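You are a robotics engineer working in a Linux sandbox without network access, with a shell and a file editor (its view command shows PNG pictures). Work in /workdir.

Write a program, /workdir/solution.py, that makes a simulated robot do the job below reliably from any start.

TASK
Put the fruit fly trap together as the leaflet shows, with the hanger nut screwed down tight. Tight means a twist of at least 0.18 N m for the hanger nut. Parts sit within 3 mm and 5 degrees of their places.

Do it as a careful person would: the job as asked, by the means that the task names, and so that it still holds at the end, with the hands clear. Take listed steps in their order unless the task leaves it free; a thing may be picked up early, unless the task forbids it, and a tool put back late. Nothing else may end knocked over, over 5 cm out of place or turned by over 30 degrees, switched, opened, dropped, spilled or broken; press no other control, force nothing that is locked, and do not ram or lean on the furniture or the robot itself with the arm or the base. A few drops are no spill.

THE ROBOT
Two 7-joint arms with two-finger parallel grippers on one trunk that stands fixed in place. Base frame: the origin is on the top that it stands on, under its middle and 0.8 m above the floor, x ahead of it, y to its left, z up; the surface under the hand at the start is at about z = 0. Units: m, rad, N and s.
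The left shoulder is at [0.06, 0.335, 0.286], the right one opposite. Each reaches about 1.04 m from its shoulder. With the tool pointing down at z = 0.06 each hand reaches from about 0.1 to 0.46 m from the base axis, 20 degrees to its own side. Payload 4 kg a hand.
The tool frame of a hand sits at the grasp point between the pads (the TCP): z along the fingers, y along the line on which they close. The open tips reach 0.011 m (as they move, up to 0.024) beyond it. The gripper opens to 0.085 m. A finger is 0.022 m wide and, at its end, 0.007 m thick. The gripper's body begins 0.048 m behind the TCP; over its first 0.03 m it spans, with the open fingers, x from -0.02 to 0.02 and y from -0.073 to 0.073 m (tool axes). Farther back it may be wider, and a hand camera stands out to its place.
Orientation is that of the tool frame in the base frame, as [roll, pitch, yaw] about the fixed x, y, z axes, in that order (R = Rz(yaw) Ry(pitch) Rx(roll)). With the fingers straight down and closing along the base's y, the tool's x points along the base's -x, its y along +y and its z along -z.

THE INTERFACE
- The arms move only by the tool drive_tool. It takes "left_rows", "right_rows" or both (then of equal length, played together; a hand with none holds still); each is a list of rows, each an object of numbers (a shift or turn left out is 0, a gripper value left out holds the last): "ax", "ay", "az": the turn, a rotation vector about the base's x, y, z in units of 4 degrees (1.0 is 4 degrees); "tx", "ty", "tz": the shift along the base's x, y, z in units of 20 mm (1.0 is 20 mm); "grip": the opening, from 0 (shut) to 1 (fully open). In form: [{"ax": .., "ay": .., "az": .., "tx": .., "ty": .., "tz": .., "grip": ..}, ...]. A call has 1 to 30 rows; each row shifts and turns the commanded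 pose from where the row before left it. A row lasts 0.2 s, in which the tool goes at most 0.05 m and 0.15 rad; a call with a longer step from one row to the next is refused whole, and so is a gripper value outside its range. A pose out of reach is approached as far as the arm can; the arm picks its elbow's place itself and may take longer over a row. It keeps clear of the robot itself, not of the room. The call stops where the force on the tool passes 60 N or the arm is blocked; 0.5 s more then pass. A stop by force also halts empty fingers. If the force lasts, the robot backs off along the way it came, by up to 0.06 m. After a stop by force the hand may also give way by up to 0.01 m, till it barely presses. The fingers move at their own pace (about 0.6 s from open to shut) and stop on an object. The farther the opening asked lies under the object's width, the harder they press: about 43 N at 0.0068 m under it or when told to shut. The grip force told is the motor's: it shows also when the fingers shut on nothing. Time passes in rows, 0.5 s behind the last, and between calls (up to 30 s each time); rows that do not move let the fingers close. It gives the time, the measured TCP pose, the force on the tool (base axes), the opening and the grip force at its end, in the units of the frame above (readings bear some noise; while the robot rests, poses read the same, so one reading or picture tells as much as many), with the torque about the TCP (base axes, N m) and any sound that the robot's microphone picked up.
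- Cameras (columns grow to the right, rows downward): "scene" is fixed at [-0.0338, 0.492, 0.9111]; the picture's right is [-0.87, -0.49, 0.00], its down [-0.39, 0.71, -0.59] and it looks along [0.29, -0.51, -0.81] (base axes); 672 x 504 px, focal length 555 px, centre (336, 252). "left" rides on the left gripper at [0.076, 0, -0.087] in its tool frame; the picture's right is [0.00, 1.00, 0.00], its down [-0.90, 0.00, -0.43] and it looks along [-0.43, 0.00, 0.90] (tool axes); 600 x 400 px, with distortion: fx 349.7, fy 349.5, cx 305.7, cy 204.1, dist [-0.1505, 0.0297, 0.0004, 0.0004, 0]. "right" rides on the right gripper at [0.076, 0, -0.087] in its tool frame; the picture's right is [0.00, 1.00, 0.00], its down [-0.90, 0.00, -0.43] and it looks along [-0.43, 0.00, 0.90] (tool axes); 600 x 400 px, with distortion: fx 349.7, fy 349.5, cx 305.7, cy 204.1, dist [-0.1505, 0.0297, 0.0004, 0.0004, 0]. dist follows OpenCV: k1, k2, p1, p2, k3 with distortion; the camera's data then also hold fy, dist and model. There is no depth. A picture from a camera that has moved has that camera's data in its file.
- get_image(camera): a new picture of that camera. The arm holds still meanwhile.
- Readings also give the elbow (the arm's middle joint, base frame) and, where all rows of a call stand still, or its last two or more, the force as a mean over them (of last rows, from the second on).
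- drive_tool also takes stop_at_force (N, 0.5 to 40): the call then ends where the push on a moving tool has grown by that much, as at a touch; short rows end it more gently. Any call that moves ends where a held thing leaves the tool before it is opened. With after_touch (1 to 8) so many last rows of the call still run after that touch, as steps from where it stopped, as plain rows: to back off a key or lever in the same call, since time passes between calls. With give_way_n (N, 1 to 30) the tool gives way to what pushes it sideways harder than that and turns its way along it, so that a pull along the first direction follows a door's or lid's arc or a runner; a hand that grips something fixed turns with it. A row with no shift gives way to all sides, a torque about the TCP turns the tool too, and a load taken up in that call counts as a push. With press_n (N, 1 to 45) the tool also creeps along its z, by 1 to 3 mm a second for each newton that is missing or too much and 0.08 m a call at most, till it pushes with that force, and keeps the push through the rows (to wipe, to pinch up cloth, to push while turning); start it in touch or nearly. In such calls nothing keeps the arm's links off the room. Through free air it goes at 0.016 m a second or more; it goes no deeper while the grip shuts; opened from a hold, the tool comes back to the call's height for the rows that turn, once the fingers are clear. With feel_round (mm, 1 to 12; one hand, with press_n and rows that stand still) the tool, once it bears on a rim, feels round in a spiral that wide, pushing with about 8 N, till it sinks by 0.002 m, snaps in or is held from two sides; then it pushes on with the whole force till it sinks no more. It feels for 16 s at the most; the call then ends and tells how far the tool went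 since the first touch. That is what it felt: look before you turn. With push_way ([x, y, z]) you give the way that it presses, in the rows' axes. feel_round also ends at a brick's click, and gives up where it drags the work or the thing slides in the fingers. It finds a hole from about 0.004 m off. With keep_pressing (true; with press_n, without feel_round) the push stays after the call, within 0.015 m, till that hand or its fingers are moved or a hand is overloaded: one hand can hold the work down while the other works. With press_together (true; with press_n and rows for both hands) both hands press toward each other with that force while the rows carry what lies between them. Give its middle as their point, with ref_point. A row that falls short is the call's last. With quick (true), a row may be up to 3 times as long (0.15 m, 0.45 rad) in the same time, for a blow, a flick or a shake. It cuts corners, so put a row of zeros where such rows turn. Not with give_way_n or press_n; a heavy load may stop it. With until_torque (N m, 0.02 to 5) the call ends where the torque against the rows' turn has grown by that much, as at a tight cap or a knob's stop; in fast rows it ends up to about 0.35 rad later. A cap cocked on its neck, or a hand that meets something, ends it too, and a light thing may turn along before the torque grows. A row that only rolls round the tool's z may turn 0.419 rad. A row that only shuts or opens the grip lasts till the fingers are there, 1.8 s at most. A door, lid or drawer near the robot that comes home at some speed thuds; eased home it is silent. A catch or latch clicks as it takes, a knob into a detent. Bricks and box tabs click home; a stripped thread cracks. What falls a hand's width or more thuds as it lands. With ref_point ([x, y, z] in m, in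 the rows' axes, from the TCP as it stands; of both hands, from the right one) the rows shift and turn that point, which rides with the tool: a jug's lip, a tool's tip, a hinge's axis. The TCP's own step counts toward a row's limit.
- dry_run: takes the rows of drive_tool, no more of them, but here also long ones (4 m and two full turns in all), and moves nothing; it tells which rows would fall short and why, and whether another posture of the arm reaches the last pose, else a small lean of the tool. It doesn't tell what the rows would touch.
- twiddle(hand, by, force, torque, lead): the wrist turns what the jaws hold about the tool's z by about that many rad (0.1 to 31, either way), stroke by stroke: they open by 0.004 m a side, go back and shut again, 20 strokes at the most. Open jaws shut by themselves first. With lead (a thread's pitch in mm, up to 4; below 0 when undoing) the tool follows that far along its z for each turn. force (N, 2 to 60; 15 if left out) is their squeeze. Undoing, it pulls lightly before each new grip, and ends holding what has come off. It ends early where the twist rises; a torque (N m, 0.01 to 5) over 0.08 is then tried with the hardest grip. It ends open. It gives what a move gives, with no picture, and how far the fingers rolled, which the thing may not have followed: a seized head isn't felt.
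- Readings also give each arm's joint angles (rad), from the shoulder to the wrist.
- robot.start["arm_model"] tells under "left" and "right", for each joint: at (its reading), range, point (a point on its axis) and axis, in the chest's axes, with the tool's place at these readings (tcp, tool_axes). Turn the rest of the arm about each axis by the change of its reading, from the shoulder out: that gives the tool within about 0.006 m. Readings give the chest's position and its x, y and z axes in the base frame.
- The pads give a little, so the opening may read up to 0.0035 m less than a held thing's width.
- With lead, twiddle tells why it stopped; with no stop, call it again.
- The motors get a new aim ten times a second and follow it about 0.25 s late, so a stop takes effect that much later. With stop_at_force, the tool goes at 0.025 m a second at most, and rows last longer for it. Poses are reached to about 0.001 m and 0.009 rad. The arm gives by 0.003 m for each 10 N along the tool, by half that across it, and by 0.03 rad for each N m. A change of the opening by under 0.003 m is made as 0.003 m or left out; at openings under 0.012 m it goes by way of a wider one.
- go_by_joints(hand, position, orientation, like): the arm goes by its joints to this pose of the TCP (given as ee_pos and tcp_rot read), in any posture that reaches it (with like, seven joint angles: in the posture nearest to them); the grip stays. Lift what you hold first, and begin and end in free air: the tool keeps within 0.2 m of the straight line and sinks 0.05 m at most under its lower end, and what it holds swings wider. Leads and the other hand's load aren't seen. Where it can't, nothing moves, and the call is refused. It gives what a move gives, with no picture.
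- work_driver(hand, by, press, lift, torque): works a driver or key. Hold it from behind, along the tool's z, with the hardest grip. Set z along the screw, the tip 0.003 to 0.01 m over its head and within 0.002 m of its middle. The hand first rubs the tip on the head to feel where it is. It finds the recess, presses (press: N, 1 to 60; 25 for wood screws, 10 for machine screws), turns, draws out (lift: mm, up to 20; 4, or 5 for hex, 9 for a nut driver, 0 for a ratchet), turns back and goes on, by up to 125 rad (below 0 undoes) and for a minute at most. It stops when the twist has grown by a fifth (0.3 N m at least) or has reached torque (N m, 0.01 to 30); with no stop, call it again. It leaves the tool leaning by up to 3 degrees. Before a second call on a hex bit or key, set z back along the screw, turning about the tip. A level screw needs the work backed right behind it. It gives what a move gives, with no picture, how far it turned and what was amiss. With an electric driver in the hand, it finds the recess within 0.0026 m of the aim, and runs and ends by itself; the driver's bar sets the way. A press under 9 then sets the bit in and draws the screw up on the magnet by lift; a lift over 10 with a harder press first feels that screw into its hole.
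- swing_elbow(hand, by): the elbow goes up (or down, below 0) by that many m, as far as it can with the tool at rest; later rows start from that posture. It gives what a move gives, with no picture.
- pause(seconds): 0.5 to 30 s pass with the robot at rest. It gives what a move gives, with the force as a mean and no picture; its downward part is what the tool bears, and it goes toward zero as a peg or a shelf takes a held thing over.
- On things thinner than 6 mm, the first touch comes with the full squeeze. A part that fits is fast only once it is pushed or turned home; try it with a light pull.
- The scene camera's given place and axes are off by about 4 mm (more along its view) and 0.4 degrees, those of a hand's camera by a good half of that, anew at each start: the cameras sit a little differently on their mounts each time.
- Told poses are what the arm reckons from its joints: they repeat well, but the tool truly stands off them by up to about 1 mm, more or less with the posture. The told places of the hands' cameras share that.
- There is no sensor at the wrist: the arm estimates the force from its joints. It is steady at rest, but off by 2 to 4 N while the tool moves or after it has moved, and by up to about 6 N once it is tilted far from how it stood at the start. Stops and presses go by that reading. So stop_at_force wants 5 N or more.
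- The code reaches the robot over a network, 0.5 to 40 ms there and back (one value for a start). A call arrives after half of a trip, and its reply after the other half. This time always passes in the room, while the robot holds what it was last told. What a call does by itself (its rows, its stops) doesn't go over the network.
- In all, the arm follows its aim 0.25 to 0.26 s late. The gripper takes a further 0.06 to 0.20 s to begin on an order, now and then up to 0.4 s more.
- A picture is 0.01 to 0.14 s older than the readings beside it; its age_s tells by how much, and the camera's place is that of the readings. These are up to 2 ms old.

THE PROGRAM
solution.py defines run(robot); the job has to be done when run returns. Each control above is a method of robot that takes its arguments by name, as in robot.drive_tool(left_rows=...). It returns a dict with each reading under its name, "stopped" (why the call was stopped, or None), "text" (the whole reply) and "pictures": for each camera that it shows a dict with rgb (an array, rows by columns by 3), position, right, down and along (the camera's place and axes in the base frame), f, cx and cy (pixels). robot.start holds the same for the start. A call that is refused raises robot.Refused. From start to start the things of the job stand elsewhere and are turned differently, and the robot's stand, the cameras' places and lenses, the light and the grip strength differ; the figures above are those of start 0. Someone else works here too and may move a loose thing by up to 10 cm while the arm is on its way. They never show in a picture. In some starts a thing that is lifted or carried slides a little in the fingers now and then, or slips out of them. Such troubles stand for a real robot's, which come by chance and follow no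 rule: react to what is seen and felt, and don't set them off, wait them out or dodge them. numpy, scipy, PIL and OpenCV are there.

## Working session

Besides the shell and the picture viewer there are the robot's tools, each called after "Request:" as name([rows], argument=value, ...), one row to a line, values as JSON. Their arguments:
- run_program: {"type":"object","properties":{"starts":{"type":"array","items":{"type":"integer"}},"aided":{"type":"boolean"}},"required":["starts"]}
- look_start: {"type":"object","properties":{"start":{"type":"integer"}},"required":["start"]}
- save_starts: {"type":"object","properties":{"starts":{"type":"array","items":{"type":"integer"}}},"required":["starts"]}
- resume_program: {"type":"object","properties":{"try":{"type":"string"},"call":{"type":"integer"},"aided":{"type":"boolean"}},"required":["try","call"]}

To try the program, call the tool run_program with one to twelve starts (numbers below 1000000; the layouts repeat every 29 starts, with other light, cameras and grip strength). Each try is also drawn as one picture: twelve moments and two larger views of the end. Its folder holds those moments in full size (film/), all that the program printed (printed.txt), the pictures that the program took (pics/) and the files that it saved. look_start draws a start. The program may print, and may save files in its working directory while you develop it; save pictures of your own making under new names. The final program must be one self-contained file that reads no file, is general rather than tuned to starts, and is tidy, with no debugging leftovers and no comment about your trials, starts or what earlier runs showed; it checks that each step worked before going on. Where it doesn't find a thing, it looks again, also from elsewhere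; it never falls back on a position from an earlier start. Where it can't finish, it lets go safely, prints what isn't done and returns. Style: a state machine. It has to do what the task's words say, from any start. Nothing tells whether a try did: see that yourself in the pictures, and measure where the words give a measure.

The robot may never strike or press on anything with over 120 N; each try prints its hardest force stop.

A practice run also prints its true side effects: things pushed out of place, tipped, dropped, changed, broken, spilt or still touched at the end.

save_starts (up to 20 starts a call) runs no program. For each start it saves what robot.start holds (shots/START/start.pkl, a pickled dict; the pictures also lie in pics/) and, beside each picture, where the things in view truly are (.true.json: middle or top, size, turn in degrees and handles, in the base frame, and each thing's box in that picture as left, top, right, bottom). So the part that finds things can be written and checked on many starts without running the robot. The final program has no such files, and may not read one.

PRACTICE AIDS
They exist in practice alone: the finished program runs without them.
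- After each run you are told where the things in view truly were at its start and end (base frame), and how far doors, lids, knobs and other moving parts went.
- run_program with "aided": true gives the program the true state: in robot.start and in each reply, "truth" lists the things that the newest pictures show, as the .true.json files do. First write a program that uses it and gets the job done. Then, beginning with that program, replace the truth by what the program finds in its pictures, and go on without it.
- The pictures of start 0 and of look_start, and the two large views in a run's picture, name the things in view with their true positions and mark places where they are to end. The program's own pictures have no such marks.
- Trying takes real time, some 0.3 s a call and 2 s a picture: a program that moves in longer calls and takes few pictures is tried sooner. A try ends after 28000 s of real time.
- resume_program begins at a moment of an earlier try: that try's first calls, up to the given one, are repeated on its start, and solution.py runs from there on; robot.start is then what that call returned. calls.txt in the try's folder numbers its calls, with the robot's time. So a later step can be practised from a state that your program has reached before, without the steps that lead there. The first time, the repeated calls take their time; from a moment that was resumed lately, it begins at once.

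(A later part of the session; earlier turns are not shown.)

```bash
cd /workdir
grep -c . runs/027_start*/log.txt; grep -n "BUG\|LIMIT" runs/027_start*/log.txt | head; awk '/STATE approach hanger nut/{f=1} f' runs/027_start6/log.txt | cut -c1-230 | head -190
```

```text
runs/027_start0/log.txt:351
runs/027_start1/log.txt:335
runs/027_start14/log.txt:214
runs/027_start18/log.txt:390
runs/027_start2/log.txt:363
runs/027_start27/log.txt:366
runs/027_start3/log.txt:338
runs/027_start6/log.txt:407
runs/027_start7/log.txt:394
runs/027_start8/log.txt:451
[266   440] STATE approach hanger nut right 37 cost 0.2 cpu 54 real 658 board [234.9, 7.4]
[267   446]    go_by r   [291.0, 362.8, 264.5] h100 F [0.2, 0.7, 0.8] Tz 0.11 op 0.0439 
[270   450]    drive r  grip [291.1, 362.5, 145.4] h100 F [-0.6, 1.3, 0.2] Tz 0.04 op 0.0853 
[274   452]   search [62, 63] hanger nut sup 0.47 [285.2, 379.3, 28.9] t90 ERR [-2.8, -0.7, -0.1] tilt 90/90
[276   461]    go_by r   [267.7, 179.4, 265.5] h14 F [-0.1, 0.5, 0.4] Tz 0.06 op 0.0853 
[277   467]    go_by r   [312.5, 290.2, 264.8] h-75 F [-0.7, 0.4, -0.5] Tz 0.1 op 0.0853 
[279   468]   search [64] hanger nut sup 0.73 [287.3, 380.5, 28.8] t90 ERR [-0.7, 0.5, -0.2] tilt 90/90
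[280   480]    go_by r   [291.6, 362.0, 264.7] h101 F [-0.5, 1.2, 1.5] Tz 0.01 op 0.0853 
[282   482] STATE grasp hanger nut right 120 cost 10.2 cpu 60 real 702 board 
[283   483]    drive r  grip [291.2, 361.4, 144.9] h102 F [-0.8, 1.0, 0.6] Tz 0.08 op 0.0452 
[285   488]    drive r {'stop_at_force': 6}  [291.5, 362.5, 44.9] h102 F [-0.6, 1.8, 1.2] Tz 0.2 op 0.0452 
[286   488]   fit grasp [65] hanger nut sup 0.52 [291.1, 362.0, 28.8] d [0.1, -0.5, -0.0] t90.2 ERR [-0.6, 0.1, -0.3] tilt 90/90 
[287   489]    drive r  grip [291.5, 362.5, 45.1] h102 F [-0.7, 1.8, 1.2] Tz 0.2 op 0.0279 
[288   490] STATE set_down hanger nut right 120 cost 10.2 cpu 60 real 712 board 
[289   490]   fit measure_held [66] hanger nut sup 0.85 [290.0, 362.2, 58.7] d [-0.9, -0.8, -0.6] t90.3 ERR [-0.6, 0.2, -1.4] tilt 90/90 
[289   490]   fit measure_held [66] hanger nut sup 0.85 [290.0, 362.2, 58.7] d [-0.2, 0.3, -0.6] t90.3 ERR [-0.6, 0.2, -1.4] tilt 90/90 
[291   500]    go_by r   [253.0, 158.1, 265.0] h-180 F [-0.9, -0.8, 0.3] Tz 0.14 op 0.0279 
[294   502]   fit measure_held [67] hanger nut sup 0.81 [252.8, 158.3, 130.8] d [-0.5, 1.3, 2.2] t90.2 ERR [-0.6, 0.4, 0.8] tilt 90/90 
[294   502]   fit measure_held [67] hanger nut sup 0.80 [252.8, 158.3, 130.8] d [-0.5, -0.4, 2.2] t90.2 ERR [-0.6, 0.4, 0.8] tilt 90/90 
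[296   508]    drive r {'stop_at_force': 6}  [253.4, 156.5, 52.5] h-180 F [-1.9, -0.2, 0.7] Tz 0.11 op 0.0279 
[297   510]    drive r {'stop_at_force': 6}  [254.3, 157.3, 44.7] h-180 F [-2.0, -0.3, 0.2] Tz 0.07 op 0.0279 stopped in row 7 (right hand): the force on the tool changed by as much as was asked; the commanded pose now l
[298   511]    drive r  grip [254.3, 157.3, 44.6] h-180 F [-2.1, -0.3, 0.2] Tz 0.07 op 0.0452 
[299   512] STATE approach hanger nut right 120 cost 8.1 cpu 63 real 753 board [234.9, 7.4]
[301   517]    go_by r   [230.9, 157.7, 265.1] h180 F [-0.4, 0.3, -0.8] Tz 0.02 op 0.0452 
[304   520]    drive r  grip [231.1, 156.9, 145.3] h-180 F [0.0, 0.2, -0.6] Tz 0.05 op 0.0847 
[308   523]   search [68, 69] hanger nut sup 0.73 [235.1, 160.7, 28.3] t90 ERR [-0.9, 0.7, -0.7] tilt 90/90
[308   523] STATE grasp hanger nut right 64 cost 4.2 cpu 68 real 768 board 
[309   528]    drive r  grip [266.0, 192.5, 164.9] h-180 F [0.3, 0.8, -1.2] Tz 0.02 op 0.0449 
[311   534]    drive r {'stop_at_force': 6}  [231.1, 160.7, 44.7] h180 F [-1.1, 0.8, -0.3] Tz -0.01 op 0.0449 
[312   534]   fit grasp [70] hanger nut sup 0.69 [254.0, 160.6, 28.3] d [0.6, 0.0, -0.0] t90.0 ERR [-0.4, 0.7, -0.7] tilt 90/90 
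[313   536]    drive r  grip [231.0, 160.8, 44.8] h180 F [-0.5, 0.8, -0.7] Tz -0.04 op 0.0272 
[314   537] STATE set_down hanger nut right 64 cost 4.2 cpu 68 real 783 board 
[315   537]   fit measure_held [71] hanger nut sup 0.63 [253.0, 161.1, 59.1] d [-0.4, 0.5, 1.2] t92.5 ERR [-0.4, 1.2, 0.3] tilt 93/90 
[315   537]   fit measure_held [71] hanger nut sup 0.63 [253.0, 161.1, 59.1] d [-0.4, 0.5, 1.2] t92.5 ERR [-0.4, 1.2, 0.3] tilt 93/90 
[317   541] REFUSED go_by_joints it found no way there; nothing moved
[318   543]    drive r   [228.6, 160.3, 264.4] h159 F [-1.1, 0.2, -0.8] Tz 0.11 op 0.0 stopped in row 5 (right hand): the held thing left the tool; the commanded pose is now the measured one
[318   543] PRINT hanger nut, set_down: the right arm was stopped: stopped in row 5 (right hand): the held thing left the tool; the commanded pose is now the measured one
[318   543] STATE recover hanger nut right 64 cost 1.5 cpu 70 real 797 board 
[320   544]    drive r  grip [228.6, 160.2, 264.2] h159 F [-0.8, 0.0, -0.6] Tz 0.0 op 0.0456 
[320   544] STATE locate hanger nut right 64 cost 1.5 cpu 70 real 799 board 
[321   548]    go_by r   [184.5, 159.4, 265.0] h180 F [-1.8, -0.9, -0.5] Tz 0.02 op 0.0456 
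[323   548]   search [72] hanger nut sup 0.54 [316.7, 171.3, 28.8] t90 ERR [-1.3, 0.3, -0.2] tilt 90/90
[323   548] STATE approach hanger nut right  cost 0.3 cpu 72 real 806 board [234.9, 7.4]
[324   553]    go_by r   [297.7, 177.1, 264.9] h163 F [-0.5, 0.2, -0.4] Tz 0.09 op 0.0456 
[327   556]    drive r  grip [297.6, 177.2, 144.5] h163 F [-0.8, 0.7, -1.1] Tz 0.01 op 0.0853 
[331   558]   search [73, 74] hanger nut sup 0.53 [356.3, 138.4, 13.6] t90 ERR [38.3, -32.6, -15.4] tilt 90/90
[331   558] PRINT hanger nut, approach: no pose of either hand will do
[331   558] STATE recover hanger nut right -125 cost 9.1 cpu 77 real 822 board 
[333   566] STATE locate hanger nut right -125 cost 9.1 cpu 77 real 829 board 
[334   569]    go_by r   [277.7, -6.5, 254.3] h135 F [-0.6, 0.6, -0.8] Tz 0.16 op 0.0853 
[335   572]    go_by r   [355.4, -45.4, 264.8] h90 F [-0.8, 1.6, -0.1] Tz -0.13 op 0.0853 
[337   573]   search [75] hanger nut sup 0.59 [317.5, 171.8, 28.9] t90 ERR [-0.5, 0.8, -0.1] tilt 90/90
[337   573] STATE approach hanger nut right  cost 0.4 cpu 78 real 837 board [234.9, 7.4]
[338   578]    go_by r   [308.5, 174.2, 265.0] h165 F [-1.5, -0.4, -1.1] Tz 0.05 op 0.0853 
[341   581]    drive r  grip [308.4, 174.8, 148.2] h165 F [-0.9, -0.1, -0.2] Tz 0.18 op 0.0853 
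[345   583]   search [76, 77] hanger nut sup 0.57 [317.0, 172.5, 28.8] t90 ERR [-1.0, 1.5, -0.2] tilt 90/90
[345   583] STATE grasp hanger nut right -90 cost 9.1 cpu 83 real 852 board 
[346   588]    drive r  grip [273.0, 138.7, 167.7] h165 F [-0.8, 0.2, 0.1] Tz 0.14 op 0.0452 
[348   594]    drive r {'stop_at_force': 6}  [307.8, 174.0, 47.8] h167 F [-0.9, 1.5, 0.9] Tz 0.01 op 0.0452 
[349   594]   fit grasp [78] hanger nut sup 0.50 [299.1, 176.2, 28.3] d [0.0, -0.2, -0.4] t89.8 ERR [-1.0, 1.3, -0.6] tilt 90/90 
[350   596]    drive r  grip [307.8, 174.0, 48.1] h167 F [-1.3, 1.8, 1.0] Tz 0.01 op 0.0275 
[351   597] STATE set_down hanger nut right -90 cost 9.1 cpu 83 real 869 board 
[352   597]   fit measure_held [79] hanger nut sup 0.58 [300.1, 176.5, 56.6] d [1.6, 0.3, -2.3] t89.8 ERR [0.1, 1.5, -1.4] tilt 90/90 
[352   597]   fit measure_held [79] hanger nut sup 0.57 [300.1, 176.6, 56.6] d [1.4, -0.5, -2.2] t89.7 ERR [0.0, 1.5, -1.3] tilt 90/90 
[354   603]    go_by r   [173.5, 206.5, 265.6] h-180 F [-0.6, 0.6, -0.9] Tz 0.04 op 0.0275 
[357   605]   fit measure_held [80] hanger nut sup 0.58 [168.2, 207.3, 129.5] d [1.3, 0.1, 0.5] t89.4 ERR [-0.4, 1.5, -1.3] tilt 89/90 
[357   605]   fit measure_held [80] hanger nut sup 0.57 [168.2, 207.3, 129.6] d [0.5, 0.1, 0.2] t89.3 ERR [-0.4, 1.5, -1.2] tilt 89/90 
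[359   611]    drive r {'stop_at_force': 6}  [172.8, 206.6, 58.3] h180 F [-1.7, 0.8, -1.0] Tz 0.27 op 0.0275 
[360   612]    drive r {'stop_at_force': 6}  [172.8, 207.1, 47.5] h180 F [-1.8, 0.6, 2.8] Tz 0.14 op 0.0275 
[361   613]    drive r  grip [172.8, 206.9, 46.3] h180 F [-0.8, 0.6, -0.4] Tz 0.22 op 0.0456 
[362   615] STATE approach hanger nut right -90 cost 8.1 cpu 85 real 904 board [234.9, 7.4]
[364   622]    go_by r   [207.5, 107.6, 265.1] h89 F [-1.0, 0.4, 1.1] Tz 0.06 op 0.0456 
[365   627]    go_by r   [188.4, 207.0, 265.0] h-0 F [-1.6, -0.1, -0.1] Tz 0.17 op 0.0456 
[368   630]    drive r  grip [188.9, 206.8, 145.0] h-0 F [-1.1, 0.0, 0.6] Tz 0.24 op 0.0853 
[372   632]   search [81, 82] hanger nut sup 0.64 [184.3, 207.5, 28.6] t90 ERR [-0.7, 0.5, -0.4] tilt 90/90
[372   632] STATE grasp hanger nut right 64 cost 4.3 cpu 90 real 927 board 
[373   638]    drive r  grip [153.3, 171.9, 164.6] h-0 F [-1.5, -0.2, 0.0] Tz 0.08 op 0.0452 
[375   643]    drive r {'stop_at_force': 6}  [188.5, 207.2, 45.0] h-1 F [-1.7, 0.3, 0.9] Tz 0.26 op 0.0452 
[376   643]   fit grasp [83] hanger nut sup 0.66 [165.1, 207.9, 28.1] d [-0.8, 0.2, -0.5] t89.8 ERR [-1.5, 0.7, -0.9] tilt 90/90 
[377   644]    drive r  grip [188.5, 207.2, 44.9] h-1 F [-1.4, 0.0, 1.2] Tz 0.19 op 0.0272 
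[378   646] STATE set_down hanger nut right 64 cost 4.3 cpu 90 real 941 board 
[379   646]   fit measure_held [84] hanger nut sup 0.70 [166.4, 208.0, 58.4] d [0.1, 0.3, -0.1] t88.9 ERR [-0.2, 0.8, -0.3] tilt 89/90 
[379   646]   fit measure_held [84] hanger nut sup 0.70 [166.4, 208.0, 58.4] d [0.1, 0.3, -0.1] t88.9 ERR [-0.2, 0.8, -0.3] tilt 89/90 
[381   652]    go_by r   [202.3, 141.1, 292.0] h-6 F [-0.7, -0.5, -1.9] Tz 0.13 op 0.0272 
[382   652] REFUSED go_by_joints it found no way there; nothing moved
[386   658]   fit measure_held [85] hanger nut sup 0.73 [183.9, 208.0, 118.1] d [-1.1, 0.2, 2.7] t0.8 ERR [-1.3, 0.9, 2.5] tilt 1/1 
[386   658]   fit measure_held [85] hanger nut sup 0.73 [183.9, 208.0, 118.1] d [-1.1, 0.2, 2.7] t0.8 ERR [-1.3, 0.9, 2.5] tilt 1/1 
[388   664]    drive r {'stop_at_force': 6}  [171.1, 203.1, 44.1] h15 F [0.6, 2.2, -0.6] Tz -0.13 op 0.0272 
[389   666]    drive r {'stop_at_force': 6}  [170.7, 203.2, 37.7] h15 F [-0.4, 2.4, -0.4] Tz -0.25 op 0.0272 stopped in row 7 (right hand): the force on the tool changed by as much as was asked; the commanded pose now l
[390   667]    drive r  grip [170.7, 203.1, 37.6] h15 F [0.0, 2.7, -1.3] Tz -0.25 op 0.0449 
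[391   668] STATE approach hanger nut right 64 cost 1.3 cpu 92 real 986 board [234.9, 7.4]
[393   676]    go_by r   [185.2, 207.2, 265.6] h26 F [-0.5, 1.3, -0.4] Tz 0.32 op 0.0449 
[396   679]    drive r  grip [185.2, 207.7, 158.3] h26 F [-2.4, 0.4, -0.3] Tz 0.1 op 0.0847 
[400   681]   search [86, 87] hanger nut sup 0.66 [185.6, 207.7, 33.3] t0 ERR [-0.4, 0.7, -0.7] tilt 0/0
[400   681] STATE grasp hanger nut right 0 cost 0.3 cpu 96 real 1003 board 
[401   686]    drive r  grip [185.0, 157.2, 178.5] h26 F [-1.1, 0.5, 0.2] Tz 0.13 op 0.0381 
[403   692]    drive r {'stop_at_force': 6}  [186.1, 208.0, 58.2] h26 F [-1.1, 0.7, 0.2] Tz 0.01 op 0.0381 
[404   692]   fit grasp [88] hanger nut sup 0.72 [185.1, 207.6, 14.9] d [-0.5, -0.1, -0.0] t0.1 ERR [-0.8, 0.6, -0.7] tilt 0/0 
[405   694]    drive r  grip [186.1, 208.1, 58.3] h26 F [-1.3, 0.8, 0.4] Tz -0.02 op 0.0048 
[406   695] STATE align hanger nut right 0 cost 0.3 cpu 96 real 1017 board 
[411   700]   fit measure_held [90] hanger nut sup 0.78 [349.9, -84.4, 221.0] d [-0.9, 0.4, -0.6] t0.8 ERR [0.1, 0.6, 0.4] tilt 1/0 
[411   700]   fit measure_held [90] hanger nut sup 0.77 [349.9, -84.4, 221.0] d [-0.4, -0.5, -0.6] t0.8 ERR [0.1, 0.7, 0.4] tilt 1/0 
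[411   700]   fit find_trap [89, 90] base sup 0.64 [235.0, 6.3, 15.0] d [-0.0, -0.3, 0.0] t0.0 ERR [0.0, 1.3, 0.5] tilt 0/0 
[411   700]   fit find_trap [89, 90] base sup 0.64 [235.0, 6.3, 15.0] d [-0.0, -0.3, 0.0] t0.0 ERR [0.0, 1.3, 0.5] tilt 0/0 
[411   700] STATE thread hanger nut right 0 cost 0.0 cpu 98 real 1030 board 
[412   704]    go_by r   [235.5, 5.8, 265.1] h29 F [-0.8, 0.7, -1.0] Tz 0.21 op 0.0048 
[415   706]   fit measure_held [91] hanger nut sup 0.50 [235.7, 6.4, 181.6] d [0.6, 0.2, 1.7] t2.2 ERR [0.3, 0.8, 9.9] tilt 2/1 
[415   706]   fit measure_held [91] hanger nut sup 0.47 [238.4, 7.1, 175.8] d [-0.8, -1.3, -2.0] t0.7 ERR [2.2, 1.0, 4.2] tilt 1/1 
[417   708]    drive r {'stop_at_force': 6}  [240.5, 8.5, 221.8] h29 F [0.1, -1.0, -1.0] Tz 0.1 op 0.0048 stopped in row 3 (right hand): the force on the tool changed by as much as was asked; the commanded pose now l
[420   711]    drive r {'stop_at_force': 6}  [234.2, 5.5, 221.9] h29 F [-1.4, 1.1, -0.4] Tz 0.02 op 0.0048 stopped in row 6 (right hand): the force on the tool changed by as much as was asked; the commanded pose now l
[423   714]    drive r {'stop_at_force': 6}  [235.0, 4.2, 222.1] h28 F [-0.7, 0.6, 0.6] Tz 0.11 op 0.0048 stopped in row 5 (right hand): the force on the tool changed by as much as was asked; the commanded pose now l
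[426   718]    drive r {'stop_at_force': 6}  [235.3, 6.8, 221.9] h29 F [0.2, 0.6, -0.4] Tz 0.04 op 0.0048 stopped in row 6 (right hand): the force on the tool changed by as much as was asked; the commanded pose now l
[429   722]    drive r {'stop_at_force': 6}  [232.0, 7.3, 221.7] h29 F [-0.7, 1.3, 0.6] Tz -0.03 op 0.0048 stopped in row 6 (right hand): the force on the tool changed by as much as was asked; the commanded pose now l
[432   725]    drive r {'stop_at_force': 6}  [230.8, 4.4, 222.0] h29 F [-0.9, -0.2, -0.1] Tz 0.02 op 0.0048 stopped in row 5 (right hand): the force on the tool changed by as much as was asked; the commanded pose now l
[435   728]    drive r {'stop_at_force': 6}  [232.7, 2.8, 221.8] h29 F [-1.5, 0.2, -0.3] Tz 0.07 op 0.0048 stopped in row 6 (right hand): the force on the tool changed by as much as was asked; the commanded pose now l
[438   732]    drive r {'stop_at_force': 6}  [234.7, 3.7, 221.5] h29 F [-0.1, 0.3, 0.3] Tz 0.09 op 0.0048 stopped in row 6 (right hand): the force on the tool changed by as much as was asked; the commanded pose now l
[441   735]    drive r {'stop_at_force': 6}  [236.5, 5.9, 221.9] h29 F [-0.6, 1.6, -3.6] Tz 0.14 op 0.0048 stopped in row 5 (right hand): the force on the tool changed by as much as was asked; the commanded pose now l
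[444   739]    drive r {'stop_at_force': 6}  [233.7, 8.2, 221.8] h29 F [-0.6, 0.5, -2.2] Tz 0.03 op 0.0048 stopped in row 5 (right hand): the force on the tool changed by as much as was asked; the commanded pose now l
[447   742]    drive r {'stop_at_force': 6}  [230.2, 7.5, 221.9] h29 F [-1.1, -0.2, -3.0] Tz 0.16 op 0.0048 stopped in row 6 (right hand): the force on the tool changed by as much as was asked; the commanded pose now l
[450   745]    drive r {'stop_at_force': 6}  [230.0, 2.7, 221.6] h29 F [-1.5, 1.5, -3.5] Tz 0.13 op 0.0048 stopped in row 5 (right hand): the force on the tool changed by as much as was asked; the commanded pose now l
[453   749]    drive r {'stop_at_force': 6}  [233.4, 1.0, 221.7] h29 F [-1.1, 0.2, -2.4] Tz 0.07 op 0.0048 stopped in row 5 (right hand): the force on the tool changed by as much as was asked; the commanded pose now l
[456   752]    drive r {'stop_at_force': 6}  [236.9, 2.9, 221.7] h29 F [-0.2, 0.5, -2.6] Tz 0.02 op 0.0048 stopped in row 5 (right hand): the force on the tool changed by as much as was asked; the commanded pose now l
[457   753] PRINT hanger nut, thread: its hole does not find the rod
[457   753] STATE recover hanger nut right 0 cost 0.0 cpu 98 real 1240 board 
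[459   755] STATE align hanger nut right 0 cost 0.0 cpu 98 real 1248 board 
[460   758]    go_by r   [373.8, -25.4, 265.5] h59 F [-2.7, 1.0, -2.1] Tz 0.11 op 0.0054 
[464   762]   fit measure_held [93] hanger nut sup 0.58 [140.0, 116.4, 220.8] d [-0.9, -1.1, -1.9] t1.7 ERR [0.3, 1.8, 8.2] tilt 2/2 
[464   762]   fit measure_held [93] hanger nut sup 0.58 [140.0, 116.4, 220.8] d [-0.9, -1.1, -1.9] t1.7 ERR [0.3, 1.8, 8.2] tilt 2/2 
[464   762]   fit find_trap [92, 93] base sup 0.02 [238.4, 10.6, 15.1] d [0.9, -0.7, 0.1] t0.0 ERR [100.4, -102.4, -43.4] tilt 0/2 
[464   762]   fit find_trap [92, 93] base sup 0.04 [306.1, -78.5, 14.6] d [-0.5, 1.5, -0.4] t0.0 ERR [168.1, -191.5, -43.9] tilt 0/2 
[464   762] PRINT hanger nut, align: the trap is not to be seen
[464   762] STATE recover hanger nut right 0 cost 0.1 cpu 99 real 1297 board 
[465   763] STATE set_down hanger nut right 0 cost 0.1 cpu 99 real 1303 board 
[466   763]   fit measure_held [94] hanger nut sup 0.56 [139.7, 115.8, 219.8] d [-0.4, -0.6, -0.7] t2.5 ERR [0.1, 1.5, 8.1] tilt 3/2 
[466   763]   fit measure_held [94] hanger nut sup 0.56 [139.7, 115.8, 219.8] d [-0.4, -0.6, -0.7] t2.5 ERR [0.1, 1.5, 8.1] tilt 3/2 
[467   766]    go_by r   [235.1, 155.0, 264.3] h60 F [-0.1, 1.0, -3.8] Tz 0.18 op 0.0048 
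[469   768]    drive r   [236.3, 160.1, 212.2] h60 F [-1.7, 1.4, 0.4] Tz -0.01 op 0.0048 stopped in row 4 (right hand): the force on the tool passed its limit at 84 N (the readings are from after the
[469   768] PRINT hanger nut, set_down: the right arm was stopped: stopped in row 4 (right hand): the force on the tool passed its limit at 84 N (the readings are from after the stop); the commanded pose is now the measured one
[469   768] STATE recover hanger nut right 0 cost 0.6 cpu 101 real 1330 board 
[471   770] STATE align hanger nut right 0 cost 0.6 cpu 101 real 1341 board 
[472   774]    go_by r   [275.4, 140.4, 264.9] h-2 F [-1.1, 0.5, -3.9] Tz 0.08 op 0.0048 
[476   777]   fit measure_held [96] hanger nut sup 0.48 [267.0, -130.5, 219.0] d [0.9, -1.0, -0.6] t2.5 ERR [4.2, 0.6, -2.6] tilt 2/0 
[476   777]   fit measure_held [96] hanger nut sup 0.24 [267.0, -133.1, 220.6] d [0.1, -0.5, 1.3] t1.1 ERR [5.4, -2.1, -1.0] tilt 1/0 
[476   777]   fit find_trap [95, 96] base sup 0.03 [240.7, 1.2, 14.9] d [0.7, -0.2, -0.1] t0.0 ERR [-20.3, 132.2, -53.6] tilt 0/0 
[476   777]   fit find_trap [95, 96] base sup 0.07 [323.9, 125.3, 14.7] d [0.5, 1.2, -0.3] t0.0 ERR [62.9, 256.3, -53.8] tilt 0/0 
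[476   777] PRINT hanger nut, align: the trap is not to be seen
[476   777] STATE recover hanger nut right 0 cost 0.2 cpu 102 real 1384 board 
[477   779] STATE set_down hanger nut right 0 cost 0.2 cpu 102 real 1390 board 
[478   779]   fit measure_held [97] hanger nut sup 0.34 [268.8, -130.2, 219.0] d [1.6, -0.3, -0.1] t6.8 ERR [4.6, -0.1, -3.7] tilt 7/0 
[478   779]   fit measure_held [97] hanger nut sup 0.38 [259.9, -128.2, 221.0] d [0.3, 0.4, -0.8] t3.9 ERR [-3.4, 1.8, -1.6] tilt 4/0 
[479   782]    go_by r   [241.7, 156.3, 264.8] h-0 F [-1.3, 0.6, -3.2] Tz 0.2 op 0.0048 
[481   784]    drive r   [237.3, 162.7, 212.3] h0 F [-0.1, 0.1, -2.7] Tz 0.21 op 0.0048 stopped in row 4 (right hand): the force on the tool passed its limit at 74 N (the readings are from after the
[481   784] PRINT hanger nut, set_down: the right arm was stopped: stopped in row 4 (right hand): the force on the tool passed its limit at 74 N (the readings are from after the stop); the commanded pose is now the measured one
[481   784] STATE recover hanger nut right 0 cost 0.8 cpu 103 real 1426 board 
[483   786] STATE align hanger nut right 0 cost 0.8 cpu 103 real 1433 board 
[484   788]    go_by r   [350.4, 96.3, 264.9] h-32 F [-1.6, 1.2, -1.0] Tz 0.12 op 0.0048 
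[488   791]   fit measure_held [99] hanger nut sup 0.00 [198.9, -131.1, 221.1] d [0.0, 0.0, 0.0] t0.3 ERR [-2.1, 3.0, -1.5] tilt 0/1 
[488   791]   fit measure_held [99] hanger nut sup 0.47 [197.8, -135.6, 221.6] d [0.2, -0.6, 0.9] t0.2 ERR [-3.3, -1.6, -1.0] tilt 0/1 
[488   791]   fit find_trap [98, 99] base sup 0.04 [240.9, 6.2, 15.5] d [0.9, -0.1, 0.5] t0.0 ERR [11.9, -156.8, 1.0] tilt 0/0 
[488   791]   fit find_trap [98, 99] base sup 0.06 [193.1, 129.1, 14.8] d [0.1, 1.7, -0.2] t0.0 ERR [-35.9, -33.9, 0.3] tilt 0/0 
[488   791] PRINT hanger nut, align: the trap is not to be seen
[488   791] STATE recover hanger nut right 0 cost 0.1 cpu 104 real 1445 board 
[489   793] STATE set_down hanger nut right 0 cost 0.1 cpu 104 real 1448 board 
[490   793]   fit measure_held [100] hanger nut sup 0.49 [197.6, -134.8, 220.2] d [-0.5, 0.3, -1.5] t0.5 ERR [-3.3, -0.9, -2.4] tilt 1/1 
[490   793]   fit measure_held [100] hanger nut sup 0.00 [199.7, -132.5, 221.7] d [0.0, 0.0, 0.0] t0.3 ERR [-1.4, 1.5, -0.9] tilt 0/1 
[491   797]    go_by r   [191.0, 207.2, 264.9] h-30 F [-0.6, 0.7, -0.6] Tz 0.06 op 0.0048 
[493   799] PRINT hanger nut, set_down: the right arm fell short of its goal
[493   799] STATE set_down hanger nut right 0 cost 1.3 cpu 105 real 1462 board 
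[494   799]   fit measure_held [101] hanger nut sup 0.40 [185.0, 209.9, 123.0] d [-0.5, 0.2, 0.7] t1.5 ERR [-4.5, -0.9, -1.6] tilt 1/1 
[494   799]   fit measure_held [101] hanger nut sup 0.00 [178.8, 211.3, 125.1] d [0.0, 0.0, 0.0] t0.4 ERR [-10.3, 0.2, 0.5] tilt 0/1 
[496   802]    go_by r   [193.4, 207.0, 265.0] h-30 F [-1.6, 0.5, -0.7] Tz 0.01 op 0.0048 
[499   806]    drive r {'stop_at_force': 6}  [192.3, 208.7, 167.4] h-30 F [-2.5, 1.0, 3.1] Tz 0.09 op 0.0048 stopped in row 2 (right hand): the force on the tool changed by as much as was asked; the commanded pose now l
[500   807]    drive r  grip [193.1, 206.3, 166.7] h-30 F [-1.7, 0.1, -0.2] Tz 0.16 op 0.0381 
[502   812]    go_by r   [145.8, -265.8, 422.3] h-15 F [-1.1, 0.2, -0.4] Tz 0.17 op 0.0381 
[503   819]    go_by r   [99.7, -740.1, 379.9] h-0 F [-0.7, 1.1, -0.2] Tz 0.06 op 0.0381 
[504   820] PRINT Not done: hanger nut.
```

View /workdir/runs/027_start6/film.png

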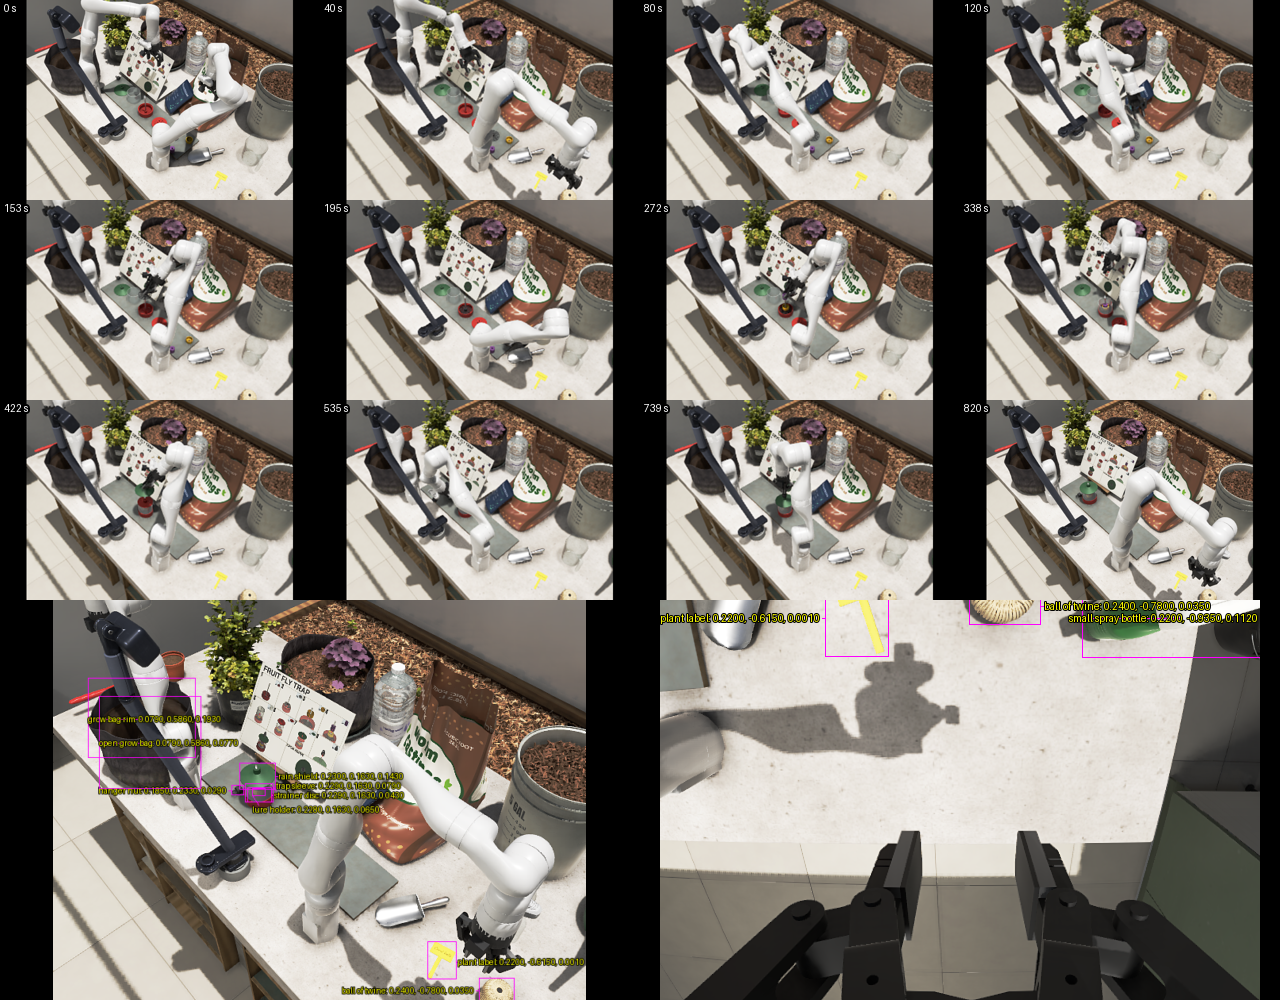

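```bash
cd /workdir && echo ---2; awk '/STATE approach rain shield/{f=1} f' runs/027_start2/log.txt | cut -c1-200 | grep -v "go_by\|drive r  grip\|drive l  grip" | head -120
```

```text
---2
[232   419] STATE approach rain shield right 37 cost 0.2 cpu 47 real 668 board [284.5, 55.0]
[240   430]   search [54, 55] hanger nut sup 0.59 [193.7, 470.2, 2.8] t79 ERR [1.7, -0.8, -11.2] tilt 79/90
[240   430]   search [54, 55] rain shield sup 0.58 [295.6, 317.2, 33.4] t0 ERR [0.6, -0.8, 0.4] tilt 0/0
[240   430] STATE grasp rain shield right 37 cost 0.6 cpu 49 real 682 board 
[243   439]    drive r {'stop_at_force': 6}  [301.6, 311.5, 59.6] h135 F [-0.7, -0.7, 1.8] Tz 0.07 op 0.0441 
[244   439]   fit grasp [56] rain shield sup 0.57 [295.1, 317.3, 15.8] d [-0.5, 0.1, 0.4] t0.3 ERR [0.0, -0.6, 0.8] tilt 0/0 
[246   442]    drive r   [302.0, 311.0, 89.2] h135 F [-3.9, -0.5, 1.2] Tz -0.28 op 0.0 stopped in row 3 (right hand): the held thing left the tool; the commanded pose is now the measured one
[246   442] PRINT rain shield, grasp: the right arm was stopped: stopped in row 3 (right hand): the held thing left the tool; the commanded pose is now the measured one
[246   442] STATE recover rain shield right 37 cost 0.6 cpu 49 real 693 board 
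[249   446] STATE approach rain shield right 37 cost 0.6 cpu 49 real 697 board [284.5, 55.0]
[249   446] STATE locate rain shield right 37 cost 0.6 cpu 49 real 697 board 
[252   450]   search [57] rain shield sup 0.49 [296.9, 316.5, 33.1] t0 ERR [0.9, -0.5, 0.1] tilt 0/0
[252   450] STATE approach rain shield right  cost 1.2 cpu 49 real 701 board [284.5, 55.0]
[260   461]   search [58, 59] hanger nut sup 0.50 [194.5, 467.9, 13.8] t90 ERR [2.5, -3.1, -0.2] tilt 90/90
[260   461]   search [58, 59] rain shield sup 0.56 [297.0, 315.7, 33.4] t0 ERR [1.0, -1.3, 0.4] tilt 0/0
[260   461] STATE grasp rain shield right 37 cost 1.1 cpu 52 real 715 board 
[263   470]    drive r {'stop_at_force': 6}  [299.4, 306.9, 59.2] h105 F [0.3, 0.3, 1.6] Tz 0.1 op 0.0441 
[264   470]   fit grasp [60] rain shield sup 0.55 [296.4, 316.0, 15.9] d [-0.6, 0.3, 0.5] t0.4 ERR [0.3, -0.8, 0.9] tilt 0/0 
[266   472] STATE align rain shield right 37 cost 1.1 cpu 52 real 728 board 
[272   481]   fit measure_held [62] rain shield sup 0.58 [231.8, -86.0, 221.8] d [-1.5, 0.2, 0.7] t0.7 ERR [-0.4, -1.0, 0.8] tilt 1/0 
[272   481]   fit measure_held [62] rain shield sup 0.59 [231.9, -86.0, 221.9] d [-0.0, 0.2, 0.5] t0.7 ERR [-0.4, -1.0, 0.9] tilt 1/0 
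[272   481]   fit find_trap [61, 62] base sup 0.80 [289.0, 55.7, 14.9] d [-0.0, -0.1, -0.1] t0.0 ERR [1.0, -0.3, -0.6] tilt 0/0 
[272   481]   fit find_trap [61, 62] base sup 0.80 [289.0, 55.7, 14.9] d [-0.0, -0.1, -0.1] t0.0 ERR [1.0, -0.3, -0.6] tilt 0/0 
[272   481] STATE thread rain shield right 37 cost 0.2 cpu 53 real 745 board 
[276   486]   fit measure_held [63] rain shield sup 0.61 [288.5, 56.0, 180.2] d [-0.5, 0.6, -0.2] t0.1 ERR [-0.5, -1.0, 0.2] tilt 0/1 
[276   486]   fit measure_held [63] rain shield sup 0.62 [288.5, 56.0, 180.2] d [0.2, -0.1, -0.4] t0.1 ERR [-0.4, -1.0, 0.2] tilt 0/1 
[278   490]    drive r {'stop_at_force': 6}  [296.7, 49.0, 195.8] h135 F [-2.8, -0.8, 0.9] Tz -0.14 op 0.0225 
[280   493]    drive r {'stop_at_force': 6}  [297.2, 49.2, 176.6] h135 F [-2.0, -0.8, 1.1] Tz -0.04 op 0.0225 
[281   495]    drive r {'stop_at_force': 6}  [296.4, 48.9, 169.0] h135 F [-0.6, -0.1, 1.8] Tz 0.06 op 0.0225 stopped in row 7 (right hand): the force on the tool changed by as much as was asked; the c
[282   496] STATE inspect rain shield right 37 cost 0.2 cpu 53 real 792 board 
[288   502]   fit find_trap [64, 65] base sup 0.24 [289.1, 55.6, 16.8] d [0.1, -0.1, 1.8] t0.0 ERR [1.1, -0.4, 1.3] tilt 0/0 
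[288   502]   fit find_trap [64, 65] base sup 0.24 [289.1, 55.6, 16.8] d [0.1, -0.1, 1.8] t0.0 ERR [1.1, -0.4, 1.3] tilt 0/0 
[288   502]   fit find_trap [64, 65] base sup 0.64 [289.0, 55.9, 15.7] d [-0.0, 0.2, 0.7] t0.0 ERR [1.0, -0.1, 0.2] tilt 0/0 
[288   502]   fit find_trap [64, 65] base sup 0.64 [289.0, 55.9, 15.7] d [-0.0, 0.2, 0.7] t0.0 ERR [1.0, -0.1, 0.2] tilt 0/0 
[288   502]   fit on_the_rod [64, 65] rain shield sup 0.70 [288.9, 55.9, 125.3] d [-0.0, 0.1, 0.3] t0.8 ERR [0.7, -1.1, 0.3] tilt 1/0 
[288   502]   fit on_the_rod [64, 65] rain shield sup 0.70 [288.9, 55.9, 125.4] d [-0.0, 0.1, -5.6] t0.8 ERR [0.7, -1.1, 0.4] tilt 1/0 
[288   502]   fit on_the_rod [64, 65] rain shield sup 0.70 [288.9, 55.9, 125.4] d [-0.0, 0.1, -11.6] t0.8 ERR [0.7, -1.1, 0.4] tilt 1/0 
[288   502] PRINT rain shield: in place
[288   502] STATE approach hanger nut right 37 cost 0.2 cpu 55 real 802 board [284.5, 55.0]
[288   502] PRINT hanger nut, approach: no pose of either hand will do
[288   502] STATE recover hanger nut right 37 cost 0.2 cpu 55 real 802 board 
[290   505] STATE locate hanger nut right 37 cost 0.2 cpu 55 real 805 board 
[293   509]   search [66] hanger nut sup 0.47 [257.9, 95.5, 28.8] t90 ERR [65.9, -375.5, 14.8] tilt 90/90
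[296   514]   search [66, 67] hanger nut sup 0.49 [258.6, -353.4, 13.8] t90 ERR [66.6, -824.4, -0.2] tilt 90/90
[299   519]   search [67, 68] hanger nut sup 0.50 [258.6, -353.6, 13.8] t90 ERR [66.6, -824.6, -0.2] tilt 90/90
[303   527]   search [68, 69] hanger nut sup 0.51 [254.6, -352.4, 13.8] t90 ERR [62.6, -823.4, -0.2] tilt 90/90
[310   546]   search [70] hanger nut sup 0.42 [200.5, 458.9, 13.8] t90 ERR [8.5, -12.1, -0.2] tilt 90/90
[313   552]   search [70, 71] hanger nut sup 0.43 [67.1, 26.7, 13.8] t90 ERR [-124.9, -444.3, -0.2] tilt 90/90
[316   555]   search [71, 72] hanger nut sup 0.51 [370.5, 433.5, 28.0] t93 ERR [178.5, -37.5, 14.0] tilt 93/90
[319   562]   search [72, 73] hanger nut sup 0.35 [195.8, 325.0, 28.8] t90 ERR [3.8, -146.0, 14.8] tilt 90/90
[319   562] PRINT hanger nut, locate: the hanger nut is not to be seen
[319   562] STATE recover hanger nut left  cost 0.0 cpu 70 real 876 board 
[320   566] STATE inspect hanger nut left  cost 0.0 cpu 70 real 879 board 
[325   571]   fit find_trap [74, 75] base sup 0.62 [288.2, 56.0, 15.1] d [-0.8, 0.1, 0.1] t0.0 ERR [0.2, -0.0, -0.4] tilt 0/0 
[325   571]   fit find_trap [74, 75] base sup 0.62 [288.2, 56.0, 15.1] d [-0.8, 0.1, 0.1] t0.0 ERR [0.2, -0.0, -0.4] tilt 0/0 
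[325   571]   fit find_trap [74, 75] base sup 0.51 [288.2, 56.0, 15.1] d [-0.8, 0.1, 0.1] t0.0 ERR [0.2, -0.0, -0.4] tilt 0/0 
[325   571]   fit find_trap [74, 75] base sup 0.51 [288.2, 56.0, 15.1] d [-0.8, 0.1, 0.1] t0.0 ERR [0.2, -0.0, -0.4] tilt 0/0 
[325   571] PRINT hanger nut, inspect: it is not on the trap
[325   571] STATE recover hanger nut left  cost 0.0 cpu 72 real 887 board 
[326   574] STATE approach hanger nut left  cost 0.0 cpu 72 real 889 board [284.5, 55.0]
[326   574] STATE locate hanger nut left  cost 0.0 cpu 72 real 889 board 
[329   577]   search [76] hanger nut sup 0.40 [194.7, -116.8, 28.8] t90 ERR [2.7, -587.8, 14.8] tilt 90/90
[333   583]   search [76, 77] hanger nut sup 0.41 [193.8, 158.8, 28.9] t90 ERR [1.8, -312.2, 14.9] tilt 90/90
[336   589]   search [77, 78] hanger nut sup 0.35 [325.1, 95.5, 33.3] t22 ERR [133.1, -375.5, 19.3] tilt 22/90
[339   596]   search [78, 79] hanger nut sup 0.63 [191.8, 468.7, 13.7] t90 ERR [-0.2, -2.3, -0.3] tilt 90/90
[339   596] STATE approach hanger nut left  cost 1.6 cpu 80 real 920 board [284.5, 55.0]
[339   596] PRINT hanger nut, approach: no pose of either hand will do
[339   596] STATE recover hanger nut left  cost 1.6 cpu 80 real 920 board 
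[340   598] STATE locate hanger nut left  cost 1.6 cpu 80 real 921 board 
[343   611]   search [80] hanger nut sup 0.38 [218.3, 459.4, 13.8] t90 ERR [26.3, -11.6, -0.2] tilt 90/90
[346   618]   search [80, 81] hanger nut sup 0.38 [325.1, 84.2, 29.5] t86 ERR [133.1, -386.8, 15.5] tilt 86/90
[349   624]   search [81, 82] hanger nut sup 0.38 [325.1, 84.2, 29.5] t86 ERR [133.1, -386.8, 15.5] tilt 86/90
[352   630]   search [82, 83] hanger nut sup 0.38 [123.4, 430.8, 14.0] t90 ERR [-68.6, -40.2, 0.0] tilt 90/90
[355   638]   search [83, 84] hanger nut sup 0.53 [191.9, 464.8, 13.9] t90 ERR [-0.1, -6.2, -0.1] tilt 90/90
[355   638] STATE approach hanger nut left  cost 0.0 cpu 94 real 974 board [284.5, 55.0]
[355   638] PRINT hanger nut, approach: no pose of either hand will do
[355   638] STATE recover hanger nut left  cost 0.0 cpu 94 real 974 board 
[356   641] STATE locate hanger nut left  cost 0.0 cpu 94 real 976 board 
[359   648]   search [85] hanger nut sup 0.47 [259.4, 330.6, 28.9] t90 ERR [67.4, -140.4, 14.9] tilt 90/90
[362   653]   search [85, 86] hanger nut sup 0.43 [165.3, 78.7, 13.9] t90 ERR [-26.7, -392.3, -0.1] tilt 90/90
[365   658]   search [86, 87] hanger nut sup 0.52 [192.4, 468.3, 13.9] t92 ERR [0.4, -2.7, -0.1] tilt 92/90
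[365   658] STATE approach hanger nut left  cost 0.5 cpu 101 real 999 board [284.5, 55.0]
[365   658] PRINT hanger nut, approach: no pose of either hand will do
[365   658] STATE recover hanger nut left  cost 0.5 cpu 101 real 999 board 
[366   661] STATE locate hanger nut left  cost 0.5 cpu 101 real 1002 board 
[369   667]   search [88] hanger nut sup 0.69 [192.3, 470.9, 13.8] t90 ERR [0.3, -0.1, -0.2] tilt 90/90
[369   667] STATE approach hanger nut left  cost 0.3 cpu 102 real 1009 board [284.5, 55.0]
[369   667] PRINT hanger nut, approach: no pose of either hand will do
[369   667] STATE recover hanger nut left  cost 0.3 cpu 102 real 1009 board 
[370   669] STATE locate hanger nut left  cost 0.3 cpu 102 real 1011 board 
[374   681]   search [89] hanger nut sup 0.43 [214.2, 459.6, 13.7] t90 ERR [22.2, -11.4, -0.3] tilt 90/90
[377   688]   search [89, 90] hanger nut sup 0.43 [214.2, 459.6, 13.7] t90 ERR [22.2, -11.4, -0.3] tilt 90/90
[380   694]   search [90, 91] hanger nut sup 0.38 [296.0, 113.7, 28.9] t90 ERR [104.0, -357.3, 14.9] tilt 90/90
[383   699]   search [91, 92] hanger nut sup 0.39 [122.5, 426.2, 18.4] t0 ERR [-69.5, -44.8, 4.4] tilt 0/90
[386   707]   search [92, 93] hanger nut sup 0.49 [192.2, 465.6, 13.8] t90 ERR [0.2, -5.4, -0.2] tilt 90/90
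[392   726]   search [94] hanger nut sup 0.46 [154.8, -97.0, 13.9] t90 ERR [-37.2, -568.0, -0.1] tilt 90/90
[395   732]   search [94, 95] hanger nut sup 0.44 [112.6, -304.9, 13.8] t90 ERR [-79.4, -775.9, -0.2] tilt 90/90
[398   737]   search [95, 96] hanger nut sup 0.33 [101.3, -169.6, 13.8] t90 ERR [-90.7, -640.6, -0.2] tilt 90/90
[401   742]   search [96, 97] hanger nut sup 0.39 [112.9, -301.7, 13.9] t90 ERR [-79.1, -772.7, -0.1] tilt 90/90
[401   742] PRINT hanger nut, locate: the hanger nut is not to be seen
[401   742] STATE recover hanger nut right  cost 0.0 cpu 124 real 1098 board 
[403   748] STATE inspect hanger nut right  cost 0.0 cpu 124 real 1103 board 
[408   753]   fit find_trap [98, 99] base sup 0.64 [288.9, 55.4, 15.2] d [0.7, -0.6, 0.2] t0.0 ERR [0.9, -0.6, -0.3] tilt 0/0 
[408   753]   fit find_trap [98, 99] base sup 0.64 [288.9, 55.4, 15.2] d [0.7, -0.6, 0.2] t0.0 ERR [0.9, -0.6, -0.3] tilt 0/0 
[408   753]   fit find_trap [98, 99] base sup 0.52 [288.9, 55.4, 15.3] d [0.7, -0.6, 0.3] t0.0 ERR [0.9, -0.6, -0.2] tilt 0/0 
[408   753]   fit find_trap [98, 99] base sup 0.52 [288.9, 55.4, 15.3] d [0.7, -0.6, 0.3] t0.0 ERR [0.9, -0.6, -0.2] tilt 0/0 
[408   753] PRINT hanger nut, inspect: it is not on the trap
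[411   767] PRINT Not done: hanger nut.
```

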